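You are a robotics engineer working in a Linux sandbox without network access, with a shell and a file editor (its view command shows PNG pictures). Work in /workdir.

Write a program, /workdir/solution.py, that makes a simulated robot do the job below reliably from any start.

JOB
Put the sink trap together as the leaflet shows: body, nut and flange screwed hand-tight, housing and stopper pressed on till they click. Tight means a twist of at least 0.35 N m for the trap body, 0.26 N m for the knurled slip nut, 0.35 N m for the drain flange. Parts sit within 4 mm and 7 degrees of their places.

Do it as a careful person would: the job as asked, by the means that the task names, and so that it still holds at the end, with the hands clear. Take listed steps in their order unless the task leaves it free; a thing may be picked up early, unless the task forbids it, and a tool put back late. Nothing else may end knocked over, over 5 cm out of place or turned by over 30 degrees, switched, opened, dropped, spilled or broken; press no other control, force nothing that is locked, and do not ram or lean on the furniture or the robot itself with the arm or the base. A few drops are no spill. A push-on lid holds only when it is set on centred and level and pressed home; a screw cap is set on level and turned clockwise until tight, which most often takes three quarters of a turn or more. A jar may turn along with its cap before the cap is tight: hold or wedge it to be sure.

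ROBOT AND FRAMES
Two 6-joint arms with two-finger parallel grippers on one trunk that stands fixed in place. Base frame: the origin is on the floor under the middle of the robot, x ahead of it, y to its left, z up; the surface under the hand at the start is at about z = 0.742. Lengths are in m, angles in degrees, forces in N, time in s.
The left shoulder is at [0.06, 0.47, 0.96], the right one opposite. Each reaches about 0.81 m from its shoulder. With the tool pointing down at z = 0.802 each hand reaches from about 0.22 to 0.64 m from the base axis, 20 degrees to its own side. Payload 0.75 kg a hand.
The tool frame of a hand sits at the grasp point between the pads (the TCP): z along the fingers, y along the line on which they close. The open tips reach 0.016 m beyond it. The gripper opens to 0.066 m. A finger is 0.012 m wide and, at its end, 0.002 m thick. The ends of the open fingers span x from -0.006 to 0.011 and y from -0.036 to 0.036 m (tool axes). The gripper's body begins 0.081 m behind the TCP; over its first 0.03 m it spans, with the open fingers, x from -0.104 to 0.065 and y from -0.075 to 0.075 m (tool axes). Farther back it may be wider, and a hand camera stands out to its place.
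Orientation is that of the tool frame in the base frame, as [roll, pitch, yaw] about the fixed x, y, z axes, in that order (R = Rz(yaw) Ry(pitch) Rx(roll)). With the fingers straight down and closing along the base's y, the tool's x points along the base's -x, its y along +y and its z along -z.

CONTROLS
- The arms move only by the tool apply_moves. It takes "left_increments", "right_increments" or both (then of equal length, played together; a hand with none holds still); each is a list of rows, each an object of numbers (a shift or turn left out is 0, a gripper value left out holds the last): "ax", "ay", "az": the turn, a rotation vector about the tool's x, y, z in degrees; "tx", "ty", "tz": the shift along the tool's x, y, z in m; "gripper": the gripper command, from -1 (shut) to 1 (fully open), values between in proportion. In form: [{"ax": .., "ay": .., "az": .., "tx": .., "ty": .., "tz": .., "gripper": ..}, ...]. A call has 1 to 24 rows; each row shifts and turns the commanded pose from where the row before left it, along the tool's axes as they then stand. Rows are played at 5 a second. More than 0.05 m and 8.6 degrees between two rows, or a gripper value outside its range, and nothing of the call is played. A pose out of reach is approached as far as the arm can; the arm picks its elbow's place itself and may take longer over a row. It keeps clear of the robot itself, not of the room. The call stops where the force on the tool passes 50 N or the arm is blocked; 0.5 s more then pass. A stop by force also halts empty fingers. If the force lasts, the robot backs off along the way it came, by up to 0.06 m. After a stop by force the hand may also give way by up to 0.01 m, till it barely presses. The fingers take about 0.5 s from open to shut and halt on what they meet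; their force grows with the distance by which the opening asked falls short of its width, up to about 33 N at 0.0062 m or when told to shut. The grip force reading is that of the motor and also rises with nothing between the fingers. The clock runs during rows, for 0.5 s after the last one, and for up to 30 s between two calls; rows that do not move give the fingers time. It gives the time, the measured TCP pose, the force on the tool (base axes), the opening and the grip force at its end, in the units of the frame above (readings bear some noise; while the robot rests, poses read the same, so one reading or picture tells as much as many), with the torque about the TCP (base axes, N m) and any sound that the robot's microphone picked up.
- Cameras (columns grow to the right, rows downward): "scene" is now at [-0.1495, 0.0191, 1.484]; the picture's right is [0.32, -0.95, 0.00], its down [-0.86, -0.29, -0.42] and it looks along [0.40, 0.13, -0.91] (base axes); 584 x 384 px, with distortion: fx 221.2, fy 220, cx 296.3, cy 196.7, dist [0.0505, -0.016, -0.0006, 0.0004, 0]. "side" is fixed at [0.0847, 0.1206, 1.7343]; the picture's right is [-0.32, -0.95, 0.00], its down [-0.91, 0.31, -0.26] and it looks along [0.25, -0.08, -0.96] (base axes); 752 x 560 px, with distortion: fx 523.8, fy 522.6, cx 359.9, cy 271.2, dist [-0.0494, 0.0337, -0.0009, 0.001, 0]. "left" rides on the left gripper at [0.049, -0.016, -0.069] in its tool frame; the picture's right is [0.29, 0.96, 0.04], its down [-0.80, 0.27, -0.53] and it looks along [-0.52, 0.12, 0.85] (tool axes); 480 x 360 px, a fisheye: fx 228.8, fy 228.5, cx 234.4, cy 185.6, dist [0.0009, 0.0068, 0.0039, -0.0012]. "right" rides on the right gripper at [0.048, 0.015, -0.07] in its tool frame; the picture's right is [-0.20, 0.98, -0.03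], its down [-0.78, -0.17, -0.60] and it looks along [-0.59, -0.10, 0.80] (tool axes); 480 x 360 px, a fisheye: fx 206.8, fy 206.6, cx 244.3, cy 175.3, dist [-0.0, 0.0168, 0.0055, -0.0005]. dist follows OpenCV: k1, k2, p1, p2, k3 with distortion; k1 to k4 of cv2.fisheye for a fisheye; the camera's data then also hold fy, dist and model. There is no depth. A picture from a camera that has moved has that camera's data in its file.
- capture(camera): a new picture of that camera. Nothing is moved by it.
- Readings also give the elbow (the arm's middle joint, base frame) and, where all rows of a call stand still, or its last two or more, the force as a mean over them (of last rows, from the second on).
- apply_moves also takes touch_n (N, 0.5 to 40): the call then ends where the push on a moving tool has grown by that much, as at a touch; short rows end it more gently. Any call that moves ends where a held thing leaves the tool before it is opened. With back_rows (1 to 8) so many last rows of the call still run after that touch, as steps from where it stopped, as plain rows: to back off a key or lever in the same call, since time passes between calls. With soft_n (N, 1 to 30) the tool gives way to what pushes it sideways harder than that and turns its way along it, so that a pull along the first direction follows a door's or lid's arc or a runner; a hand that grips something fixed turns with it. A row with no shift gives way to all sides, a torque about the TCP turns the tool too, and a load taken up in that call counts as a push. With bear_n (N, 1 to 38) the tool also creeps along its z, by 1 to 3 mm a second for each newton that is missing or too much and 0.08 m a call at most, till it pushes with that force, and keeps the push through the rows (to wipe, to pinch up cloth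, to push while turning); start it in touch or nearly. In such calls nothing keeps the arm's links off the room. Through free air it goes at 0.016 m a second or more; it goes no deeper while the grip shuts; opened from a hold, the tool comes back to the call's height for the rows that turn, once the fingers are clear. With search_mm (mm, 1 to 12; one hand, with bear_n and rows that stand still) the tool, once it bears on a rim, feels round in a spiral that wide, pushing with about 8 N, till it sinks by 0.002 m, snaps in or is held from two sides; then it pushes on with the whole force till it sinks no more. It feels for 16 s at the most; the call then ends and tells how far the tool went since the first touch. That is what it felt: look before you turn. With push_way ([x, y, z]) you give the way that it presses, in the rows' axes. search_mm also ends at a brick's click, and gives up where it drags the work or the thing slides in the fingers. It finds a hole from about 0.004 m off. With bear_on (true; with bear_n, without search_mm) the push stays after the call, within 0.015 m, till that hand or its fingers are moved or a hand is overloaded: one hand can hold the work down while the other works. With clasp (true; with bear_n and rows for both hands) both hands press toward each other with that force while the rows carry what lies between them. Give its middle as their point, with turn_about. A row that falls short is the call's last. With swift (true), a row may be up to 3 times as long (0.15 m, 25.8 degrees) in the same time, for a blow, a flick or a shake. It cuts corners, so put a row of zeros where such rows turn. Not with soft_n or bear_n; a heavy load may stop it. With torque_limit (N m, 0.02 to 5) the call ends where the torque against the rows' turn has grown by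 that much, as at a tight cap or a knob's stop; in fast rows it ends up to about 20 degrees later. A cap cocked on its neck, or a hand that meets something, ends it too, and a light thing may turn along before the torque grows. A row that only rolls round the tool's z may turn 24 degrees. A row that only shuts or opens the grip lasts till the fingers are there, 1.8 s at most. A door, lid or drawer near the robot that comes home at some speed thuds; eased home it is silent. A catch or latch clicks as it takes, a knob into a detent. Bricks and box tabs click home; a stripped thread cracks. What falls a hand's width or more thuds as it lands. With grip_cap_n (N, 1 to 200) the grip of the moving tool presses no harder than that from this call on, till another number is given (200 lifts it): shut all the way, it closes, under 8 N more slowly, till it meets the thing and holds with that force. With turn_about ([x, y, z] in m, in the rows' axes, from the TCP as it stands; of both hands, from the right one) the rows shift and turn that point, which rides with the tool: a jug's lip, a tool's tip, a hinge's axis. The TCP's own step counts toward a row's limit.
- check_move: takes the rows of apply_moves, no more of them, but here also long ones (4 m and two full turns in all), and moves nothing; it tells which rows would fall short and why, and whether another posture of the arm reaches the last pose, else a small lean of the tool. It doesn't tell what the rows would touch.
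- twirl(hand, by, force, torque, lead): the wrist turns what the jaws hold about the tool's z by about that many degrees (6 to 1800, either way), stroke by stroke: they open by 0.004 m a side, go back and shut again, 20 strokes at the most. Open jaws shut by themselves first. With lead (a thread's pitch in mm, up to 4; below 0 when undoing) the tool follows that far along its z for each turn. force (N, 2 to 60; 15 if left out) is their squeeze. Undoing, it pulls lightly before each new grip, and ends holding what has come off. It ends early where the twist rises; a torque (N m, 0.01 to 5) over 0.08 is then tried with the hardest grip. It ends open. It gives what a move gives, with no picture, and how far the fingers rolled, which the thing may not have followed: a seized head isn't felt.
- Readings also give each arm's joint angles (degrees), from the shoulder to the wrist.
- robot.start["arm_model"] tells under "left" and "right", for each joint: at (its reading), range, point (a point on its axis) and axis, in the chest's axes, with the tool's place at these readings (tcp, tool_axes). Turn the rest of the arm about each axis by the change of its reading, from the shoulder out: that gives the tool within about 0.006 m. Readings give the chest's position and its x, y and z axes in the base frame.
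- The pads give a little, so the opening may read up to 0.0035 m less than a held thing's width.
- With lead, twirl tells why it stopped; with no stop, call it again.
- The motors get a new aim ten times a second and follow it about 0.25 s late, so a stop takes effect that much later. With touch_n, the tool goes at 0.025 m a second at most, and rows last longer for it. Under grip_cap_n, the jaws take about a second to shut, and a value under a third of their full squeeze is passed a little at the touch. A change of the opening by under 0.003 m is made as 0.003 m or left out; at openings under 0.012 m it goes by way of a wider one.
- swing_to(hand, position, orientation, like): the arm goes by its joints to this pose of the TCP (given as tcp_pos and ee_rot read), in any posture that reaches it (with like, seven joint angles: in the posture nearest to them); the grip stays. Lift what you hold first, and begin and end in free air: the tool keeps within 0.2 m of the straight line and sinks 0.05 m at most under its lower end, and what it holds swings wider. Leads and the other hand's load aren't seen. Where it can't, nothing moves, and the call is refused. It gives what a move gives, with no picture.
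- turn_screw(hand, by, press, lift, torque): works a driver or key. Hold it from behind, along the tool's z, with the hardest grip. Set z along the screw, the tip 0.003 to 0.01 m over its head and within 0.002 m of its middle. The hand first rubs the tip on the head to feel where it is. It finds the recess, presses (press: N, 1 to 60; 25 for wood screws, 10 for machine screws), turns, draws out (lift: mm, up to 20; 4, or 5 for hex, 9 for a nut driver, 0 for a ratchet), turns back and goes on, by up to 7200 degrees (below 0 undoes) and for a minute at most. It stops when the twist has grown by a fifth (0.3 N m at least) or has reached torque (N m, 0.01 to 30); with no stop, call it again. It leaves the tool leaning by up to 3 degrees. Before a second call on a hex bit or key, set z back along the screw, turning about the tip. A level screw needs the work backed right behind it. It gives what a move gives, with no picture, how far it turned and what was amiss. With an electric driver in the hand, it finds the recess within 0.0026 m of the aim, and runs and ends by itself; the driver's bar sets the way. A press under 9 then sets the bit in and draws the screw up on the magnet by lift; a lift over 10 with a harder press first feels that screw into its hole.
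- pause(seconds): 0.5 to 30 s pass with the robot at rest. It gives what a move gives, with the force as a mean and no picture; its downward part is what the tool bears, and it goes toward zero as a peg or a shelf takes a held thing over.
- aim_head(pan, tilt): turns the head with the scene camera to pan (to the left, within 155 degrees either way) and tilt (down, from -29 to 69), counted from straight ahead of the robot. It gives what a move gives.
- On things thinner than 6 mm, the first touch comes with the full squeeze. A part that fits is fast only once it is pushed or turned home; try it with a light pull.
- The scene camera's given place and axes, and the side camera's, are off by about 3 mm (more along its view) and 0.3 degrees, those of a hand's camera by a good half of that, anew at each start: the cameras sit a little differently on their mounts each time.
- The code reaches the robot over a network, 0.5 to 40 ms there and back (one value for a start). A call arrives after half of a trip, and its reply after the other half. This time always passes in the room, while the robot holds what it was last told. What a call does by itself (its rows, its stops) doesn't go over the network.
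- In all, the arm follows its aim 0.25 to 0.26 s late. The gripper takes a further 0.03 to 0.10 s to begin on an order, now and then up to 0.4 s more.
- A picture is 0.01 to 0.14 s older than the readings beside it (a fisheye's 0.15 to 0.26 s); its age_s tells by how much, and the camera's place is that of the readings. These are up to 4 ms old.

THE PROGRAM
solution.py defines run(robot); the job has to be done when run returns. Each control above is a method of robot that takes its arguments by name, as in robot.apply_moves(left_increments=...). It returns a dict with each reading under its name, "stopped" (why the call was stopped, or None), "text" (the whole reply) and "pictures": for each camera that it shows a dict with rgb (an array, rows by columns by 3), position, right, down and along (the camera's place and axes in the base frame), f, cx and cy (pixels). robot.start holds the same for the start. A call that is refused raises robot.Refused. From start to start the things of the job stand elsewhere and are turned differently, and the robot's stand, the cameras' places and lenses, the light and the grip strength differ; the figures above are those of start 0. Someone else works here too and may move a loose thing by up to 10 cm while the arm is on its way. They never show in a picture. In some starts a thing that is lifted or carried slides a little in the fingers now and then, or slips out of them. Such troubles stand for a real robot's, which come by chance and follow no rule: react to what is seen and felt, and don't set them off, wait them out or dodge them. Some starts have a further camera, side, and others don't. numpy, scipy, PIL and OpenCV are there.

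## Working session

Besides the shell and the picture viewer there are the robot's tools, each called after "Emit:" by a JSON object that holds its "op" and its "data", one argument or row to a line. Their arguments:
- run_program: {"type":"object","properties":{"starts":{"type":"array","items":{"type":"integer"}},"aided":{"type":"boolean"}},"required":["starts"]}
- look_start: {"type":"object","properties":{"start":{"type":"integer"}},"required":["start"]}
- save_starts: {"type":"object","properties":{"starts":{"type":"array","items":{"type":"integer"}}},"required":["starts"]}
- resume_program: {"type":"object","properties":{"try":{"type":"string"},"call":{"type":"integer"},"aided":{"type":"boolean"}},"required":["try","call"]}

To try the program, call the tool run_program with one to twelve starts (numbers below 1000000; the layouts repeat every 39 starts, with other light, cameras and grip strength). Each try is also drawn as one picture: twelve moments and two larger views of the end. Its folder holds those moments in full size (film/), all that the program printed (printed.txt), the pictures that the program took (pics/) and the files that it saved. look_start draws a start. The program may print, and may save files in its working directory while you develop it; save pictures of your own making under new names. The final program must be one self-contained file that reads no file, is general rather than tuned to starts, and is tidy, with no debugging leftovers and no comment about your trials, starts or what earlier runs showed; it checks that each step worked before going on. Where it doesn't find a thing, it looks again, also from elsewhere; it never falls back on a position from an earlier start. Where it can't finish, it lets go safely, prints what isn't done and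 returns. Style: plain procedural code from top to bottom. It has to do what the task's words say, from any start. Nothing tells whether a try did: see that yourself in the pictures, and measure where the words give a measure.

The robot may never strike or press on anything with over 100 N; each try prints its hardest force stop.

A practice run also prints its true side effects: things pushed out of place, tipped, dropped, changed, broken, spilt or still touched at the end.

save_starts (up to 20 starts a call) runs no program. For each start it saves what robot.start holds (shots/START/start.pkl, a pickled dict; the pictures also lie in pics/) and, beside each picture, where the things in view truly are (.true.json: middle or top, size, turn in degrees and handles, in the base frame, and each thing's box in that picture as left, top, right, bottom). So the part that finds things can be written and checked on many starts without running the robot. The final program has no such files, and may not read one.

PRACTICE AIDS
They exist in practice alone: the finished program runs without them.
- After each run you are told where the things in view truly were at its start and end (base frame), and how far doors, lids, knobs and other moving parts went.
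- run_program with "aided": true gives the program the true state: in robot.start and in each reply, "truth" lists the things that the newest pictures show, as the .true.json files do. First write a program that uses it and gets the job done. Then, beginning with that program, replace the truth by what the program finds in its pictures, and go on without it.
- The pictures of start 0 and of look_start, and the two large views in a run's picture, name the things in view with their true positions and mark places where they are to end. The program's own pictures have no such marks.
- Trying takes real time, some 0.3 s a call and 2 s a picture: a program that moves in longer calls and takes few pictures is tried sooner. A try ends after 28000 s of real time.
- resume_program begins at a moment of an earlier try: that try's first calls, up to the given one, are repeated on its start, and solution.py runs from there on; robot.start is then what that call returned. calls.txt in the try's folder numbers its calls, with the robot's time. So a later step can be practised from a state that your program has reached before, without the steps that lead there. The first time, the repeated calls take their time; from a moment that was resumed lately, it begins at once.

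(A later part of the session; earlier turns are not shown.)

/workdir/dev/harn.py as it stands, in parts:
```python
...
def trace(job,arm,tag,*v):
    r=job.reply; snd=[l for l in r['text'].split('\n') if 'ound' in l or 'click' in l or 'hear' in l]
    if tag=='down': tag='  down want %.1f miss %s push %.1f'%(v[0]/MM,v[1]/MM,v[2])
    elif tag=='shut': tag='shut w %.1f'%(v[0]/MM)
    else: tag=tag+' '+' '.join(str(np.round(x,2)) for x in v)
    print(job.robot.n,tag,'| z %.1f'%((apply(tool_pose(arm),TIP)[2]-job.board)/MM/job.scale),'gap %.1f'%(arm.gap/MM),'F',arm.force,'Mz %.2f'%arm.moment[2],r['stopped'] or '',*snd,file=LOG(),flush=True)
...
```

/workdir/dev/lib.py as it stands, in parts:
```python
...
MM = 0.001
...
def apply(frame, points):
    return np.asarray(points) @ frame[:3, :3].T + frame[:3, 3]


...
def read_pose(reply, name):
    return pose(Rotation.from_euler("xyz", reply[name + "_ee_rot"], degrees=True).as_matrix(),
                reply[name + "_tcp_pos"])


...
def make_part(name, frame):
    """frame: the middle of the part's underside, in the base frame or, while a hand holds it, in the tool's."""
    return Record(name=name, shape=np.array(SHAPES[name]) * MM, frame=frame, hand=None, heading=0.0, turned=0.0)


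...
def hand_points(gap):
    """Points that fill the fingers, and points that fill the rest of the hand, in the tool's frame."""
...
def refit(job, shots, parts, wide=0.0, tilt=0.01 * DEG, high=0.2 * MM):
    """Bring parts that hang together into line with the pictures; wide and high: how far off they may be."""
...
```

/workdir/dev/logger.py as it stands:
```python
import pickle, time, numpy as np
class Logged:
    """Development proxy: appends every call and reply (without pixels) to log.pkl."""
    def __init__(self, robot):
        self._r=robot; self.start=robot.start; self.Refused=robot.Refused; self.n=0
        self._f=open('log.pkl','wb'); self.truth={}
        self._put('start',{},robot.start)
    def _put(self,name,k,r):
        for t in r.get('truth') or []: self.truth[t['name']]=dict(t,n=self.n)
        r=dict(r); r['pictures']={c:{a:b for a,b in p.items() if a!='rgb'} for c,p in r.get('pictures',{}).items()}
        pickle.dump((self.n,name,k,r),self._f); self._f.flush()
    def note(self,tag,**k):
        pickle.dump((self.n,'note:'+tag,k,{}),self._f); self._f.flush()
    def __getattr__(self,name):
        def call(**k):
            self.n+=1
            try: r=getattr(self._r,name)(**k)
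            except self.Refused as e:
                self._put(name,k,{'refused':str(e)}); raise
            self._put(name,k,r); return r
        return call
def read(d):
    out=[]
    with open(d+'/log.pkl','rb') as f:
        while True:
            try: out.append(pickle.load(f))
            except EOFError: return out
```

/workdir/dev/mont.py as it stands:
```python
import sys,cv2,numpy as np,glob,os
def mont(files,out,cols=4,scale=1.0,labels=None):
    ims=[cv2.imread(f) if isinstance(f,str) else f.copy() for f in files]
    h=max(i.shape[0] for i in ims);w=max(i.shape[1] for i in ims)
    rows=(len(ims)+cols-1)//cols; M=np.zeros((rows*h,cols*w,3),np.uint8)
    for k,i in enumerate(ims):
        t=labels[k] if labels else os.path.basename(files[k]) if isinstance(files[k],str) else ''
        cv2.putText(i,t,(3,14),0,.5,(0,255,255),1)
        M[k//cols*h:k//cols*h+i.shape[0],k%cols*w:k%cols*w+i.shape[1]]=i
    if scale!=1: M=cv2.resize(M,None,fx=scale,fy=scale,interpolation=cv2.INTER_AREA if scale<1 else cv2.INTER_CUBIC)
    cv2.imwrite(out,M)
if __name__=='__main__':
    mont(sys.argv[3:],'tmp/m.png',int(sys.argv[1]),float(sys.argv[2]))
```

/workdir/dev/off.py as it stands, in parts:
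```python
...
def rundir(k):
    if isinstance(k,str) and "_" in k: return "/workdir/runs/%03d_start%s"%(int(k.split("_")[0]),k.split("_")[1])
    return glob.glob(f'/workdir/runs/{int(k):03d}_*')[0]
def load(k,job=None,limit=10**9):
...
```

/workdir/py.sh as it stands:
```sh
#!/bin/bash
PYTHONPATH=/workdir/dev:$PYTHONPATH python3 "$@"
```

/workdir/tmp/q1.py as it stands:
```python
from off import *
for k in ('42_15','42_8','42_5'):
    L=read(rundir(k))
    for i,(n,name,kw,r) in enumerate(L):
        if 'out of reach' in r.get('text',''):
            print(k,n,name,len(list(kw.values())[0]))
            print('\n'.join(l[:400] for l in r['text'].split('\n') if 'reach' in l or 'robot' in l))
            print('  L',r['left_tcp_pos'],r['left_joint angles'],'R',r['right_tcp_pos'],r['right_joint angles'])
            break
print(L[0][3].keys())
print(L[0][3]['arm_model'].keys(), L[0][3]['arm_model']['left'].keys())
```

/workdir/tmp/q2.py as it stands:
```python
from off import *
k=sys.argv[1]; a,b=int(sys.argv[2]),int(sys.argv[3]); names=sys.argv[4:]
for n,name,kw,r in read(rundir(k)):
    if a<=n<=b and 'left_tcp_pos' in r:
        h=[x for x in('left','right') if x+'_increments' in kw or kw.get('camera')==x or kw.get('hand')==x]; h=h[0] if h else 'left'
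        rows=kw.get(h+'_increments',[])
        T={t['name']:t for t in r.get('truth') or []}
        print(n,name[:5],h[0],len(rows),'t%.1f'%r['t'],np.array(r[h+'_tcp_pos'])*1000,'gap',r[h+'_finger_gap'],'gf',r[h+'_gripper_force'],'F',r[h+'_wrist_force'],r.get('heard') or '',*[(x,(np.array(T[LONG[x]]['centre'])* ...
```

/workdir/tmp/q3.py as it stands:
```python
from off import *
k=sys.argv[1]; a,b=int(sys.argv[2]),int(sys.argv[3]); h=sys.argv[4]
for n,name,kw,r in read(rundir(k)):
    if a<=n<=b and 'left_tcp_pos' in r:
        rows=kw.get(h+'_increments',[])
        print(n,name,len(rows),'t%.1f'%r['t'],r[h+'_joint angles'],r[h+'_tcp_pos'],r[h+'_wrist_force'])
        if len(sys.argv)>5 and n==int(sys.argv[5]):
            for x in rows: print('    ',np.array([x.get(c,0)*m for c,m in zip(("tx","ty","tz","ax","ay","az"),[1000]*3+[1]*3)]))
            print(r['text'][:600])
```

```bash
cd /workdir && cat > dev/tf.sh <<'EOF'
#!/bin/bash
# tf.sh RUN first last: full trace
awk -v a=${2:-0} -v b=${3:-99999} '{if ($1+0>0) n=$1} n>=a && n<=b' /workdir/runs/$1/trace.txt | grep -v '  true\|found' | cut -c1-${4:-150}
EOF
chmod +x dev/tf.sh; dev/tf.sh 044_start6 958 965; dev/tf.sh 044_start6 1060 1063;  grep -h -A2 "fit.*x[2-9]" runs/044_start[124]/trace.txt runs/044_start15/trace.txt | grep "fit cup" | cut -c1-120 | head -12; echo; dev/tf.sh 044_start4 186 199; dev/tf.sh 044_start4 1150 1162; dev/tf.sh 044_start2 186 198;  dev/tf.sh 044_start2 250 263; cat dev/looks.py
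```

```text
959   down want 2.0 miss [-1.52 -1.29  6.33] push 1.0 | z 105.4 gap 45.9 F [ 1.10  1.00 -2.80] Mz 0.02 
960   down want 2.0 miss [-1.25 -1.09  4.03] push 0.4 | z 102.9 gap 45.9 F [ 1.10  0.30 -2.30] Mz -0.04 
961   down want 2.0 miss [-1.92 -1.70  0.44] push 0.0 | z 99.1 gap 45.9 F [-1.60 -1.20 -3.30] Mz 0.03 
962   down want 2.0 miss [-1.24 -0.95 11.58] push 1.1 | z 98.2 gap 45.9 F [ 0.10 -0.20 -3.20] Mz -0.05 
963   down want 2.0 miss [-0.96 -0.96  9.18] push 0.4 | z 95.7 gap 45.9 F [-0.90 -0.90 -3.00] Mz 0.02 
964   down want 2.0 miss [-0.67 -0.43  7.89] push 0.5 | z 94.4 gap 45.9 F [-0.20 -0.80 -1.40] Mz 0.00 
965   down want 2.0 miss [-0.47 -0.32  7.89] push 2.5 | z 94.4 gap 45.9 F [-2.10 -2.30  2.70] Mz -0.05 
965 TROUBLE the cup doesn't show where it was ['add_part', 'screw', 'tighten_in_air', 'hold', 'check_trap']
1060   down want 2.0 miss [-0.52 -0.03  9.93] push 0.0 | z 97.8 gap 45.9 F [ 1.20  0.80 -2.80] Mz -0.01 
1061   down want 2.0 miss [-0.33 -0.36  8.39] push 0.2 | z 96.2 gap 45.9 F [ 0.50  0.20 -2.80] Mz -0.06 
1062   down want 2.0 miss [ 0.39 -0.01  8.15] push 2.0 | z 95.9 gap 45.9 F [ 0.20 -0.90  1.40] Mz 0.04 
1063   down want 2.0 miss [ 0.71  0.12  8.27] push 4.1 | z 96.1 gap 45.9 F [-2.50 -2.60  3.00] Mz -0.02 
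1063 TROUBLE the cup doesn't show where it was ['add_part', 'screw', 'tighten_in_air', 'hold', 'check_trap']
595 fit cup x1  score 0.45 moved [-0.05 -0.24  1.83] tilt [ 0.00  0.00] z 102.1 | err [ 2.46 -2.37  1.20] ttilt 1 yaw 10
1018 fit cup x1  score 0.43 moved [-0.14 -0.70  1.55] tilt [ 0.00  0.00] z 99.2 | err [ 2.09 -2.27  1.47] ttilt 1 yaw 96
604 fit cup x1  score 0.45 moved [-1.50  0.67 -1.17] tilt [ 0.00 -0.00] z 49.3 | err [-0.11  0.40 -0.87] ttilt 1 yaw -16
1041 fit cup x1  score 0.45 moved [-2.14  0.11 -1.09] tilt [ 0.00 -0.00] z 46.2 | err [-0.80  1.03 -1.19] ttilt 2 yaw 16
1017 fit cup x1  score 0.40 moved [ 0.91 -1.37  2.42] tilt [-0.00 -0.00] z 88.0 | err [ 0.82 -1.64  0.73] ttilt 0 yaw -1
1552 fit cup x1  score 0.34 moved [-0.75 -1.32  1.76] tilt [-0.00  0.00] z 71.7 | err [ 0.22 -1.22  0.65] ttilt 1 yaw -1
932 fit cup x1  score 0.40 moved [ 0.72  1.75  1.25] tilt [ 0.00 -0.00] z 79.6 | err [ 2.38  2.36  1.70] ttilt 1 yaw -70

189 fit gasket x1  score 0.28 moved [-3.48 -3.04  0.05] tilt [ 0.00 -0.00] z 11.5 | err [-1.55 -3.15  3.18] ttilt 0 yaw 95.0
192   down want 2.0 miss [-0.67 -0.81  7.38] push 0.0 | z 27.8 gap 17.6 F [-2.40  1.20  1.80] Mz 0.06 
193   down want 2.0 miss [ 0.60 -0.92  5.54] push 0.1 | z 25.8 gap 17.6 F [-2.10  0.90  1.50] Mz 0.04 
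194   down want 2.0 miss [ 0.66 -0.86  3.53] push 0.0 | z 23.7 gap 17.6 F [-2.40  0.70  1.80] Mz 0.04 
195   down want 2.0 miss [ 0.62 -0.25  0.60] push 0.0 | z 20.5 gap 17.6 F [-2.40  1.00  1.60] Mz 0.08 
196   down want 2.0 miss [ 1.00  0.52  3.52] push 0.0 | z 18.2 gap 17.6 F [-2.10  1.10  1.80] Mz 0.05 
197   down want 2.0 miss [ 0.56  0.63  1.66] push 0.1 | z 16.2 gap 17.6 F [-1.40  2.10  1.30] Mz 0.03 
198   down want 1.7 miss [ 0.47  0.61  0.04] push 0.1 | z 14.5 gap 17.6 F [-2.00  1.70  1.50] Mz 0.00 
199 shut w 3.5 | z 14.1 gap 0.0 F [-1.93  1.38  1.38] Mz 0.01 
199 TROUBLE the fingers didn't shut on the gasket ['add_part', 'set_on', 'take', 'shut_on']
1150 fit washer x1  score 0.44 moved [ 0.42  0.31 -0.08] tilt [-0.00  0.00] z 8.2 | err [-0.68 -0.34  0.54] ttilt 0 yaw -87.0
1153   down want 2.0 miss [-0.66  0.58  6.67] push 0.0 | z 27.7 gap 16.6 F [-2.50  1.80  1.50] Mz -0.02 
1154   down want 2.0 miss [-0.36  0.56  5.56] push 0.4 | z 26.5 gap 16.6 F [-3.40  1.90  2.30] Mz -0.01 
1155   down want 2.0 miss [-0.04  0.57  4.47] push 0.7 | z 25.3 gap 16.6 F [-3.10  2.00  1.50] Mz -0.04 
1156   down want 2.0 miss [-0.29  0.39  3.18] push 0.7 | z 24.0 gap 16.6 F [-3.10  2.80  1.20] Mz -0.04 
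1157   down want 2.0 miss [-0.40  0.59  0.88] push 0.2 | z 21.5 gap 16.6 F [-2.70  1.80  1.80] Mz -0.03 
1158   down want 1.2 miss [ 0.66  0.18 -0.54] push 0.0 | z 19.9 gap 16.6 F [-3.00  1.40  1.10] Mz -0.02 
1159   down want 2.0 miss [ 0.36  0.38  2.69] push 0.0 | z 16.7 gap 16.6 F [-4.00  1.20  1.70] Mz -0.07 
1160   down want 2.0 miss [ 1.12  0.04  0.97] push 0.1 | z 14.9 gap 16.6 F [-1.40  1.90  1.70] Mz -0.07 
1161   down want 1.2 miss [ 0.69 -0.86 -0.05] push 0.2 | z 13.8 gap 16.6 F [-2.40  1.50  1.10] Mz -0.05 
1162 shut w 2.6 | z 14.5 gap 0.0 F [-2.79  0.96  3.16] Mz -0.09 
1162 TROUBLE the fingers didn't shut on the washer ['add_part', 'set_on', 'take', 'shut_on']
187 fit gasket x1  score 0.60 moved [-0.22  0.61  0.21] tilt [-0.00 -0.00] z 6.2 | err [ 1.86  0.61  0.62] ttilt 0 yaw -69.0
190   down want 2.0 miss [-1.13  0.28  7.02] push 0.2 | z 20.5 gap 17.9 F [-2.80  1.60  2.10] Mz 0.05 
191   down want 2.0 miss [-0.32 -0.51  5.42] push 0.3 | z 19.0 gap 17.9 F [-2.90  1.60  1.50] Mz 0.06 
192   down want 2.0 miss [ 0.58 -0.07  3.51] push 0.2 | z 17.2 gap 17.9 F [-2.40  2.50  1.90] Mz 0.05 
193   down want 2.0 miss [ 0.58  0.37  1.30] push 0.0 | z 15.1 gap 17.9 F [-3.00  2.60  1.80] Mz 0.08 
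194   down want 1.3 miss [ 0.48  0.37  0.20] push 0.1 | z 14.1 gap 17.9 F [-2.90  2.20  1.10] Mz 0.02 
195   down want 2.0 miss [ 0.25  0.69  3.39] push 0.0 | z 12.0 gap 17.9 F [-3.50  2.80  1.30] Mz 0.01 
196   down want 2.0 miss [-0.16 -0.21  0.80] push 0.0 | z 9.5 gap 17.9 F [-3.90  3.20  2.40] Mz 0.06 
197 shut w 4.0 | z 9.5 gap 2.6 F [-3.64  3.02  2.64] Mz 0.00 
198 TROUBLE the left arm was stopped: stopped in row 6 (left hand): the held thing left the tool; the commanded pose is now the measured one ['add_par
250 fit gasket x1  score 0.50 moved [-1.68 -2.83 -0.18] tilt [-1.06  1.06] z 9.7 | err [ 1.22 -1.81  4.34] ttilt 0 yaw -87.0
254   down want 2.0 miss [-0.26 -0.54 10.14] push 0.0 | z 27.6 gap 17.9 F [ 0.90 -1.70  1.60] Mz 0.03 
255   down want 2.0 miss [-0.07 -0.25  8.63] push 0.2 | z 26.2 gap 17.9 F [ 0.10  0.20  1.50] Mz 0.00 
256   down want 2.0 miss [ 0.10 -0.14  5.71] push 0.0 | z 23.4 gap 17.9 F [ 0.20 -0.70  1.30] Mz 0.08 
257   down want 2.3 miss [ 0.10  0.05  4.20] push 0.4 | z 22.0 gap 17.9 F [-0.30 -1.20  1.90] Mz 0.04 
258   down want 2.0 miss [ 0.13 -0.18  1.50] push 0.0 | z 19.4 gap 17.9 F [ 1.00 -1.40  0.60] Mz 0.08 
259   down want 1.5 miss [ 0.12 -0.09 -0.11] push 0.0 | z 17.9 gap 17.9 F [ 1.00 -0.50  1.30] Mz 0.03 
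260   down want 2.0 miss [ 0.02 -0.19  4.98] push 0.3 | z 16.6 gap 17.9 F [ 1.00 -0.20  0.40] Mz 0.03 
261   down want 2.0 miss [ 0.21  0.71  3.49] push 0.4 | z 15.2 gap 17.9 F [ 0.30 -0.90  2.10] Mz 0.06 
262   down want 2.0 miss [-0.54  0.96  0.46] push 0.0 | z 12.4 gap 17.9 F [ 0.00 -0.40  0.90] Mz 0.04 
263 shut w 4.0 | z 12.4 gap 0.0 F [ 0.32  0.06  1.49] Mz 0.02 
263 TROUBLE the fingers didn't shut on the gasket ['add_part', 'set_on', 'take', 'shut_on']
"""looks.py RUN [first last]: overlay of every noted fit"""
from off import *
def replay(k):
    d=rundir(k); L=read(d); st=glob.glob(d+'/state_*.pkl') or glob.glob('/workdir/runs/*_'+d.split('_')[-1]+'/state_*.pkl')
    job=pickle.load(open(st[0],'rb')); job.truth={}
    job,shots=load(k,job)
    for n,tag,kw,i in job.notes:
        if tag!='look': continue
        for a,e in zip(job.arms,kw['errors']): a.errors=e
        job.scale=kw['scale']
        for nm,(F,h) in kw['parts'].items():
            job.parts[nm]=p=make_part(nm,F); p.hand=h and job.arms[h=='right']
        for k in range(kw.get('count',2 if kw['label'] in('target','held') else 1),0,-1): yield job,shots[i-k],kw,n
if __name__=='__main__':
    a,b=(int(sys.argv[2]),int(sys.argv[3])) if len(sys.argv)>2 else (0,1e9); ims=[];lab=[]
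    for job,sh,kw,n in replay(sys.argv[1]):
        if a<=n<=b: ims.append(overlay(job,sh,[job.parts[x] for x in kw['fit']],.055,320,list(job.parts.values()))); lab.append('%d %s'%(n,kw['label']))
    mont(ims,'/workdir/tmp/m.png',5,1,lab)
```

```bash
cd /workdir && ./py.sh tmp/q2.py 44_4 1159 1166 washer | cut -c1-150; grep "take washer" runs/044_start4/trace.txt | cut -c1-60;  dev/tf.sh 044_start4 1210 1230 | grep -v down;  dev/tf.sh 044_start6 930 957 | grep -v down; ./py.sh dev/looks.py 44_6 940 960
```

```text
1159 apply l 1 t1368.0 [ 368.10  252.80  775.80] gap 0.0166 gf 0.2 F [-4.0, 1.2, 1.7]  ('washer', [361, 273, 751], 0, -87.0)
1160 apply l 1 t1368.8 [ 368.80  252.50  774.10] gap 0.0166 gf 0.0 F [-1.4, 1.9, 1.7]  ('washer', [361, 273, 751], 0, -87.0)
1161 apply l 1 t1369.5 [ 368.40  251.60  773.10] gap 0.0166 gf 0.0 F [-2.4, 1.5, 1.1]  ('washer', [361, 273, 751], 0, -87.0)
1162 apply l 1 t1370.4 [ 368.00  249.60  773.80] gap 0.0 gf 22.4 F [-2.3, 1.0, 3.8]  ('washer', [363, 267, 761], 47, -92.0)
1164 apply l 1 t1371.4 [ 368.80  248.80  773.00] gap 0.0121 gf 0.1 F [-0.6, 0.4, 2.4]  ('washer', [366, 272, 751], 0, -100.0)
1165 apply l 5 t1372.9 [ 368.20  249.00  793.00] gap 0.0121 gf 0.0 F [4.2, -1.7, -3.7]  ('washer', [366, 272, 751], 0, -100.0)
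1166 apply l 24 t1378.3 [ 452.40  395.00  973.90] gap 0.0121 gf 0.1 F [4.3, -0.1, -1.4]  ('washer', [366, 272, 751], 0, -100.0)
1146 ===== take washer left 40.0 177.23 -58.17 2.27 | z 170.
1207 ===== take washer left 40.0 177.65 -58.16 2.26 | z 353.
1213 fit washer x1  score 0.37 moved [-0.00  0.28 -0.05] tilt [-0.00  0.00] z 8.1 | err [-0.97  0.52  0.45] ttilt 0 yaw -100.0
948 reached 95.76 | z 96.0 gap 61.1 F [ 0.30  0.80  1.90] Mz -0.01 
949 shut w 47.1 | z 94.5 gap 45.9 F [ 0.31  0.67  2.96] Mz -0.01 
954 fit pipe x3  score 0.31 moved [ 0.80 -0.66 -0.04] tilt [ 1.02  0.76] z 155.0 | err [ 5.67  0.52  0.25] ttilt 1 yaw 22.0
954 fit pipe x3  score 0.31 moved [-0.05  0.04 -0.04] tilt [ 1.02  0.76] z 155.0 | err [ 5.62  0.56  0.21] ttilt 1 yaw 22.0
954 fit cup x1  score 0.23 moved [-0.22 -1.86  1.50] tilt [ 0.00  0.00] z 89.1 | err [ 4.77 -0.77  0.76] ttilt 1 yaw 161.0
```

View /workdir/tmp/m.png

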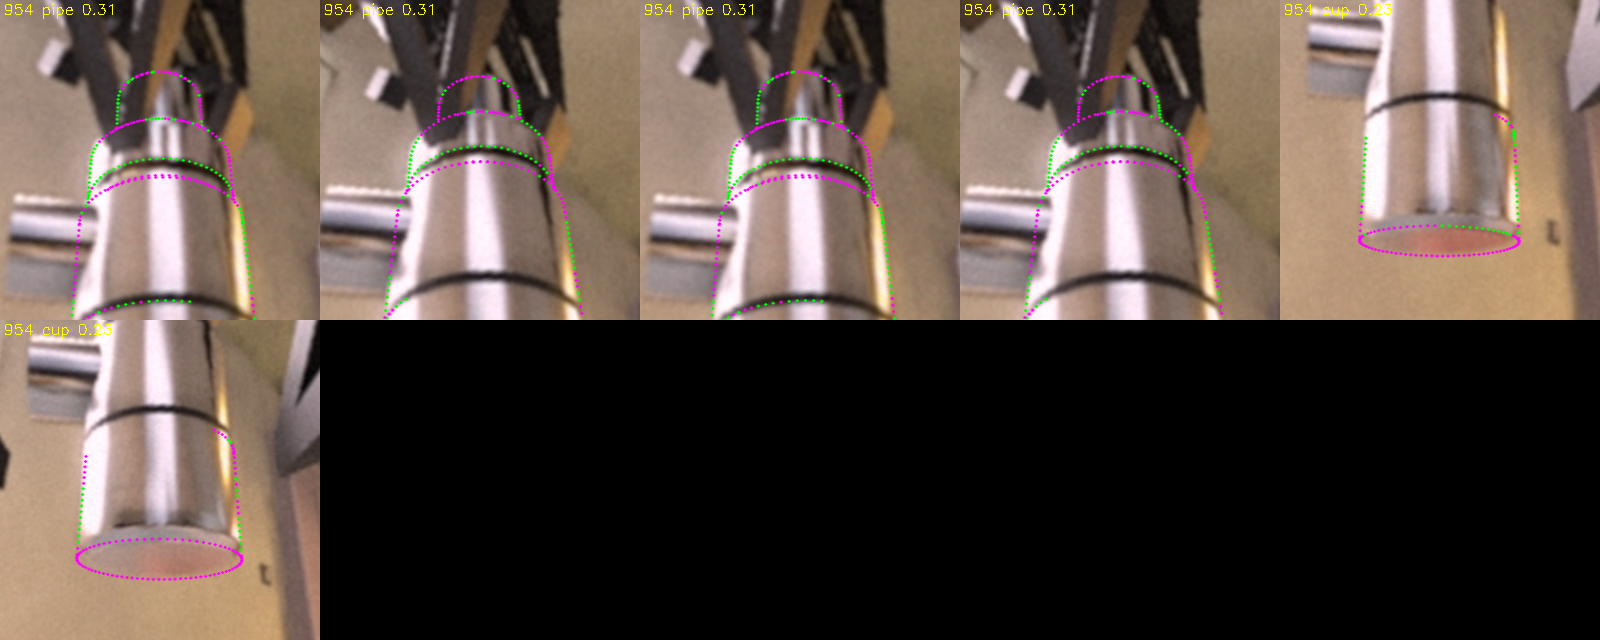

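```bash
cd /workdir && cat > tmp/z1.py <<'EOF'
from off import *
import harn, lib
lib.trace_fit=lambda *a:None
def groups(k):
    d=rundir(k); job=pickle.load(open(glob.glob(d+'/state_*.pkl')[0],'rb')); job.truth={}
    job,shots=load(k,job); done=set()
    for n,tag,kw,i in job.notes:
        if tag!='look' or (n,kw['fit'][0]) in done: continue
        done.add((n,kw['fit'][0]))
        for a,e in zip(job.arms,kw['errors']): a.errors=e
        job.scale=kw['scale']
        for nm,(F,h) in kw['parts'].items():
            job.parts[nm]=p=make_part(nm,F); p.hand=h and job.arms[h=='right']
        yield job,shots[i-kw['count']:i],[job.parts[x] for x in kw['fit']],float(kw['label'].split()[1]),n
        for s in shots[i-kw['count']:i]: s.smooth=None; s.maps={}; s.clear=None
if __name__=='__main__':
  for k in sys.argv[1:]:
    one,two=[],[]; last=None
    for job,shots,parts,sc,n in groups(k):
        if parts[0].hand: continue
        key=(parts[0].name,shots[0].arm.name,len(shots),abs(shots[0].reads[shots[0].arm.name][5]-shots[-1].reads[shots[0].arm.name][5])>2)
        if key==last: continue
        last=key; z=parts[0].frame[2,3]
        s=refit(job,shots,parts,wide=5*MM,high=6*MM)
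        (one if len(shots)==1 else two).append('%s%s %+.1f(%.0f>%.0f)'%(parts[0].name[:3],shots[0].arm.name[0].upper()+'v'*key[3],(parts[0].frame[2,3]-z)/MM,sc*100,s*100))
    print(k,'TAKE',' '.join(one)); print('   TRAP',' '.join(two),flush=True)
EOF
(./py.sh tmp/z1.py 44_4 44_6 44_9 > tmp/o1.txt 2>&1 &) ; ./py.sh tmp/z1.py 44_1 44_2 44_15 ; sleep 5; cat tmp/o1.txt
```

```text
Traceback (most recent call last):
  File "/workdir/tmp/z1.py", line 25, in <module>
    (one if len(shots)==1 else two).append('%s%s %+.1f(%.0f>%.0f)'%(parts[0].name[:3],shots[0].arm.name[0].upper()+'v'*key[3],(parts[0].frame[2,3]-z)/MM,sc*100,s*100))
                                                                                                                   ~~~^~~~~~~
TypeError: can't multiply sequence by non-int of type 'numpy.bool'Traceback (most recent call last):
  File "/workdir/tmp/z1.py", line 25, in <module>
    (one if len(shots)==1 else two).append('%s%s %+.1f(%.0f>%.0f)'%(parts[0].name[:3],shots[0].arm.name[0].upper()+'v'*key[3],(parts[0].frame[2,3]-z)/MM,sc*100,s*100))
                                                                                                                   ~~~^~~~~~~
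TypeError: can't multiply sequence by non-int of type 'numpy.bool'
```

```bash
cd /workdir && sed -i "s/'v'\*key\[3\]/'v'*int(key[3])/" tmp/z1.py; (./py.sh tmp/z1.py 44_4 44_6 44_9 > tmp/o1.txt 2>&1 &) ; ./py.sh tmp/z1.py 44_1 44_2 44_15 ; sleep 5; cat tmp/o1.txt
```

```text
44_1 TAKE cupR +4.1(2>3) strL -0.3(54>54) gasL +0.4(58>59) bodR -1.6(42>46) pipL -2.8(39>46) wasL -1.1(57>61) nutR +0.8(58>60) houR +1.0(56>58) seaL -1.0(56>58) flaL -0.4(57>58) stoR -0.7(47>48)
   TRAP cupL -1.7(50>56) cupL -0.8(53>55) cupRv +0.4(47>48) cupR -0.2(58>58) bodRv +0.8(44>44) bodL -0.3(42>42) cupL +0.1(45>45) bodRv -1.1(42>43) bodL -0.4(43>44) pipL -1.2(39>42) pipRv +0.4(45>45) pipR +0.0(50>50) pipRv -0.1(45>46) nutRv +0.6(49>50) pipRv +0.2(44>44) nutRv +0.4(45>45) pipRv +0.2(45>45) nutRv +0.3(46>46) pipRv +0.6(44>44) nutRv +0.7(44>45) pipRv -0.1(47>47) nutRv -0.4(51>51) pipL -0.5(37>37) cupL +0.1(43>42) pipRv -0.1(45>45) nutRv -0.5(49>50) pipR +0.5(49>51) houRv +0.2(46>46) houL -0.3(48>49) houRv +2.3(50>51) houL -0.1(45>45) flaL -0.1(61>61) houL -0.0(56>56) flaRv +0.9(43>43) flaR -0.1(53>53) stoRv -1.1(44>45)
44_2 TAKE cupR +0.4(50>50) strR +0.8(52>53) gasL +1.1(60>67) bodR -0.7(38>39) pipL -1.0(43>44) wasL -0.9(55>59) nutL +0.9(54>57) houR +0.7(41>41) seaR -0.7(58>59) flaR +0.8(36>37) stoR +0.6(43>44)
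   TRAP cupR -0.7(46>46) cupL -0.9(58>60) cupRv +0.1(47>47) cupR -0.6(48>48) bodRv -1.0(36>37) bodL -1.1(41>50) cupL -0.1(45>45) bodRv -0.2(34>34) bodL +0.1(54>55) pipL -0.7(53>55) pipRv +0.2(37>37) pipL -0.1(53>52) pipRv -0.1(37>37) nutRv +0.1(36>36) pipRv +0.5(38>38) nutRv +0.1(41>41) pipRv +0.3(38>37) nutRv +0.1(39>39) pipRv -0.2(38>38) nutRv -0.6(38>38) pipRv +0.6(36>36) nutRv +0.2(36>36) pipL +0.2(48>48) cupL -0.1(45>45) pipRv +0.3(36>36) nutRv +0.2(36>36) pipR -0.2(40>40) houRv +0.2(40>40) houR +0.5(41>41) houRv +0.3(44>44) houR +0.4(44>44) flaL -0.9(54>55) houL -0.0(50>50) flaRv +1.0(37>38) flaR -0.2(47>47) stoRv -1.1(37>38)
44_15 TAKE cupL -0.5(61>61) strL -0.8(59>60) gasL +1.2(47>50) bodR -1.0(43>44) pipL -1.9(52>58) wasL -1.3(59>62) nutR +0.2(56>56) houR +0.5(44>44) seaL -0.4(55>56) flaR -1.5(35>40) stoR -0.6(37>36)
   TRAP cupL +0.1(55>54) cupL -0.1(60>60) cupLv +0.4(51>51) cupR -1.1(37>39) bodLv +0.7(44>44) bodR +1.6(35>37) cupR -0.1(52>52) bodLv +0.3(40>40) bodL -0.2(47>47) pipL -0.2(48>48) pipLv -0.0(44>44) pipR -1.2(38>42) pipLv +0.6(47>47) nutLv +1.1(55>54) pipLv +0.5(50>50) nutLv +0.4(54>54) pipLv +0.3(47>47) nutLv +0.2(52>52) pipLv +0.1(48>48) nutLv +0.1(54>55) pipLv -0.2(47>48) nutLv -0.3(53>53) pipR -1.8(41>49) cupR -3.4(40>50) pipLv +0.3(48>48) nutLv +0.2(53>53) pipR -1.4(41>44) houLv +0.7(48>48) houL +0.9(52>54) houLv +0.6(49>49) houR -0.5(44>44) flaR -1.9(45>54) houR -0.1(49>49) flaLv +2.1(37>45)
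44_4 TAKE cupL +0.1(53>53) strL +0.5(54>55) gasL -4.8(28>51) bodL +1.8(33>36) pipL -0.5(30>30) wasL -1.4(44>51) nutR +1.4(51>56) houL -0.2(35>35) seaL -1.2(45>47) flaR +1.0(58>61) stoR +0.6(52>53)
   TRAP cupL -1.7(40>47) cupL -1.4(37>43) cupRv -0.0(53>52) cupL -0.3(49>48) bodRv -1.2(43>44) bodL +0.6(46>47) cupL +0.1(40>41) bodRv -0.5(42>43) bodL +0.4(42>42) pipL -0.4(39>40) pipRv +0.0(46>46) pipR -0.2(48>49) pipRv +0.1(50>50) nutRv +0.1(50>50) pipRv +0.3(47>47) nutRv +0.3(47>47) pipRv -0.2(47>47) nutRv -0.1(47>46) pipRv -0.2(49>49) nutRv -0.1(48>48) pipRv +0.2(50>50) nutRv +0.2(47>47) pipL +0.4(41>41) cupL +0.3(34>34) pipRv +0.2(50>49) nutRv -0.1(47>47) pipL -0.8(32>32) houRv +0.6(49>49) houL +0.4(46>46) houRv +1.6(45>48) houR +0.4(60>61) flaL -0.4(51>52) houL -0.0(50>50) flaRv +0.1(43>43) flaR +0.3(53>53) stoRv -0.7(46>46)
44_6 TAKE cupR -1.5(49>54) strR -1.2(50>52) gasL +1.3(55>63) bodR -4.6(8>6) pipR -1.0(44>45) wasL -0.0(59>59) nutL -0.1(50>51)
   TRAP cupR -0.3(58>58) cupL -0.6(34>34) cupRv -0.7(46>48) cupR -0.3(51>51) bodRv -0.1(41>41) bodL +1.9(30>33) cupL +2.2(27>28) bodRv +0.3(40>40) bodR -0.5(45>46) pipL -0.0(33>32) pipRv +0.1(39>38) pipL +0.5(34>35) pipRv +0.2(38>38) nutRv -5.8(38>36) pipRv -0.2(41>41) nutRv -4.9(38>36) pipRv -0.1(41>41) nutRv -5.3(40>34) pipRv -0.3(42>43) nutRv -2.5(41>36) pipRv -0.2(45>46) nutRv -2.1(44>38) pipL +2.4(31>36) cupL +3.1(23>38) pipRv -0.1(44>44) nutRv +0.2(46>46) pipL +2.2(28>34) cupL +2.3(22>20) pipRv -0.9(43>45) nutRv -0.5(46>46) pipL +1.6(35>38) cupL +3.6(24>32) pipRv +0.1(39>40) nutRv +0.2(45>45) pipL +2.6(30>38) cupL +2.5(23>26)
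44_9 TAKE cupR -0.6(57>58) strL +1.5(53>55) gasL +1.3(53>62) bodL -1.9(39>42)
   TRAP cupL -0.1(54>54) cupL +0.5(56>57) cupRv +0.3(48>48) cupL +0.7(47>49) bodRv +5.9(13>10)
```

```bash
cd /workdir; sed -i "s/for k in ('42_15','42_8','42_5'):/for k in sys.argv[1:]:/; /L\[0\]\[3\]/d" tmp/q1.py && ./py.sh tmp/q1.py 44_15; dev/tf.sh 044_start15 1465 1475; grep "true stopper" runs/044_start15/trace.txt | head -2;  grep "found stopper" runs/044_start15/trace.txt | head -3; ./py.sh tmp/q3.py 44_15 1466 1474 right; ./py.sh dev/looks.py 44_15 1466 1530
```

```text
44_15 1474 apply_moves 4
right hand out of reach, approached as far as the arm can: row 3 (row 3: the arm would meet the robot's body; short by 0.005 m and 0.0 degrees)
  L [0.4222, 0.4996, 1.0859] [-6.7, -0.7, 0.0, 86.0, 3.8, 92.3, -3.7] R [0.236, -0.2304, 0.8212] [71.7, 14.0, 0.0, 129.2, -36.1, 51.7, -105.1]
1465 ===== take stopper right 30.0 214.06 193.59 2.1 | z 298.9 gap 65.9 F [ 0.79 -0.10 -1.72] Mz 0.04 
1471 fit stopper x1  score 0.37 moved [-0.42 -0.82 -0.02] tilt [-44.97  -0.57] z 2.4 | err [-0.46  0.03 -1.99] ttilt 52 yaw -92.0
1474 TROUBLE the right arm was stopped: out of reach ['add_part', 'stand_up', 'take', 'line_up', 'straight', 'follow', 'drive', 'play']
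  true stopper [ -81.18 -237.02    0.00] yaw -92.0 tilt 52 @ 1475
  true stopper [ -81.18 -237.02    0.00] yaw -92.0 tilt 52 @ 1526
  found stopper 0.78 [ 559.83 -200.23   -5.67] tilt 0
  found stopper 0.56 [377.74 109.67 -10.14] tilt 0
  found stopper 0.38 [ 378.65 -102.65    9.30] tilt 9
1466 apply_moves 0 t1664.1 [4.8, -0.6, 0.0, 85.2, 2.1, 89.8, 1.9] [0.4327, -0.431, 1.0899] [1.0, -0.6, -1.6]
1467 apply_moves 0 t1665.8 [4.8, -0.6, 0.0, 85.2, 2.1, 89.8, 1.9] [0.4327, -0.431, 1.0899] [1.3, 0.8, -2.0]
1468 apply_moves 1 t1666.6 [4.8, -0.6, 0.0, 85.2, 2.1, 89.8, 1.9] [0.4327, -0.431, 1.0899] [1.4, 1.0, -1.8]
1469 apply_moves 24 t1672.0 [55.8, 9.2, 0.0, 119.6, -26.3, 60.8, -79.7] [0.3029, -0.2496, 0.8754] [0.8, 0.2, 1.3]
1470 apply_moves 12 t1674.9 [71.9, 12.5, 0.0, 130.2, -35.8, 52.0, -105.0] [0.2334, -0.2346, 0.8262] [-0.6, 0.6, 1.2]
1472 apply_moves 1 t1675.7 [71.9, 12.5, 0.0, 130.2, -35.8, 52.0, -105.0] [0.2334, -0.2346, 0.8262] [0.1, 0.1, 1.3]
1473 apply_moves 4 t1677.0 [71.8, 12.6, 0.0, 128.8, -35.5, 53.0, -106.4] [0.2365, -0.229, 0.8299] [-0.9, -2.8, 0.7]
1474 apply_moves 4 t1678.1 [71.7, 14.0, 0.0, 129.2, -36.1, 51.7, -105.1] [0.236, -0.2304, 0.8212] [-1.0, -0.3, 1.4]
```

View /workdir/tmp/m.png

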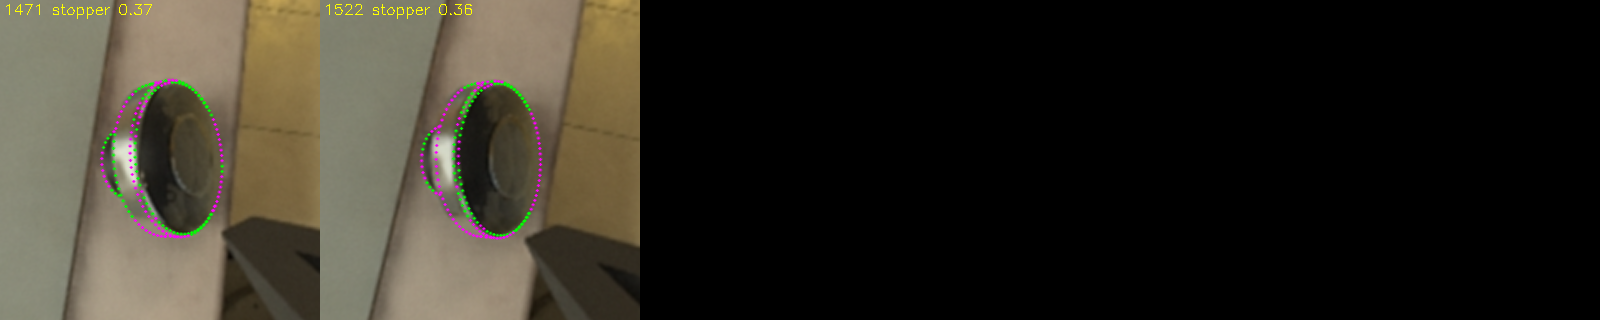

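```bash
cd /workdir && cat > tmp/q6.py <<'EOF'
from off import *
for n,name,kw,r in read(rundir('44_15')):
    if n in(1474,1525) and 'right_tcp_pos' in r:
        T=read_pose(r,'right'); P=hand_points(.06)[1]; W=apply(T,P); k=np.argsort(np.maximum(W[:,0]-.17,W[:,2]-.83))[:4]
        print(T[:3,2]); print(np.c_[P[k],W[k]]/MM)
EOF
./py.sh tmp/q6.py; grep -n "found" runs/044_start8/trace.txt | sed -n '58,110p' | cut -c1-70 | paste - - | head -30
```

```text
[ 0.40 -0.27 -0.88]
[[ -36.00  -76.00  -75.00  151.66 -160.16  846.67]
 [ -19.25  -76.00  -75.00  166.14 -152.90  850.95]
 [  -2.50  -76.00  -75.00  180.62 -145.65  855.23]
 [ -36.00  -54.29  -75.00  158.37 -178.80  855.54]]
[ 0.44 -0.24 -0.87]
[[ -36.00  -76.00  -75.00  149.05 -163.09  850.19]
 [ -19.25  -76.00  -75.00  163.25 -155.86  855.33]
 [ -36.00  -54.29  -75.00  155.60 -181.98  858.66]
 [  -2.50  -76.00  -75.00  177.45 -148.62  860.48]]
253:  found washer 0.88 [ 370.19  209.90    6.10] tilt 0	254:  found nut 0.72 [ 297.06 -145.76    0.66] tilt 0
255:  found housing 0.79 [ 546.24 -260.22    1.66] tilt 0	256:  found seal 0.91 [ 371.23  124.94    6.76] tilt 0
257:  found flange 0.94 [373.47 -74.43   0.11] tilt 0	258:  found stopper 0.81 [ 289.79 -245.51    0.46] tilt 0
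259:  found trap 0.00 [362.64  36.46  -9.05] tilt 11	260:  found body 0.28 [357.28  35.58  -0.16] tilt 0
261:  found trap 0.22 [355.73  46.05  -2.25] tilt 0	262:  found body 0.18 [ 202.94 -301.14   -5.63] tilt 0
263:  found trap 0.15 [ 203.58 -302.12   -5.03] tilt 0	264:  found trap 0.11 [218.00 186.56  -9.80] tilt 0
265:  found body 0.10 [220.14 187.64  -5.73] tilt 0	266:  found body 0.00 [ 502.00  473.00    0.00] tilt 0
267:  found body 0.00 [ 448.00  473.00    0.00] tilt 0	268:  found trap 0.00 [ 505.00  482.00    0.00] tilt 0
269:  found trap 0.00 [ 448.00  485.00    0.00] tilt 0	270:  found trap 0.35 [ 173.42 -372.58   21.29] tilt 91
271:  found trap 0.33 [ 587.35 -474.13   39.94] tilt 108	272:  found trap 0.32 [ 237.32 -170.84   31.22] tilt 89
273:  found body 0.32 [ 622.56 -483.76   47.11] tilt 120	274:  found body 0.32 [ 584.46 -462.47   54.02] tilt 124
275:  found trap 0.31 [ 202.80 -337.67   21.98] tilt 94	276:  found trap 0.31 [ 234.94 -239.58   22.16] tilt 89
277:  found trap 0.30 [ 245.99  155.23   21.48] tilt 91	278:  found trap 0.30 [ 588.96 -462.61   40.12] tilt 111
279:  found body 0.30 [ 238.29 -110.36   24.18] tilt 88	280:  found body 0.29 [ 244.90  155.32   21.30] tilt 91
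281:  found body 0.29 [ 584.21 -474.11   32.16] tilt 90	282:  found body 0.28 [ 204.06 -432.67   22.82] tilt 91
283:  found body 0.28 [ 634.66 -455.22   37.42] tilt 115	284:  found body 0.25 [ 616.17 -296.71   30.68] tilt 96
285:  found trap 0.24 [ 610.05 -257.81   30.26] tilt 93	286:  found trap 0.23 [ 201.91 -152.43   22.91] tilt 90
287:  found trap 0.23 [ 211.10 -186.93   56.66] tilt 114	288:  found body 0.22 [ 203.96 -210.90   27.56] tilt 92
289:  found trap 0.21 [ 192.99  155.69   37.92] tilt 90	290:  found body 0.20 [668.15 -38.81  51.06] tilt 126
291:  found trap 0.19 [ 238.74  162.72   46.24] tilt 111	292:  found trap 0.18 [ 637.05 -223.30   55.04] tilt 174
293:  found body 0.18 [ 190.51  159.51   35.44] tilt 90	294:  found body 0.18 [657.90 -37.03  51.26] tilt 180
295:  found body 0.17 [ 238.62  121.71   31.81] tilt 90	296:  found body 0.10 [ 224.80  149.16   54.40] tilt 180
297:  found body 0.00 [ 229.48   49.52   23.80] tilt 90	298:  found body 0.00 [ 200.60 -350.85   13.45] tilt 92
299:  found body 0.00 [646.86 -13.97  39.84] tilt 130	300:  found trap 0.00 [ 236.95   42.05   29.30] tilt 90
301:  found trap 0.00 [ 624.09 -465.37   35.53] tilt 115	302:  found trap 0.00 [ 218.49  143.14   37.95] tilt 175
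303:  found trap 0.00 [ 555.83 -439.05   30.64] tilt 114	304:  found body 0.00 [ 357.18   37.24   80.84] tilt 0
305:  found pipe 0.63 [441.06 119.62  -0.25] tilt 0	
```

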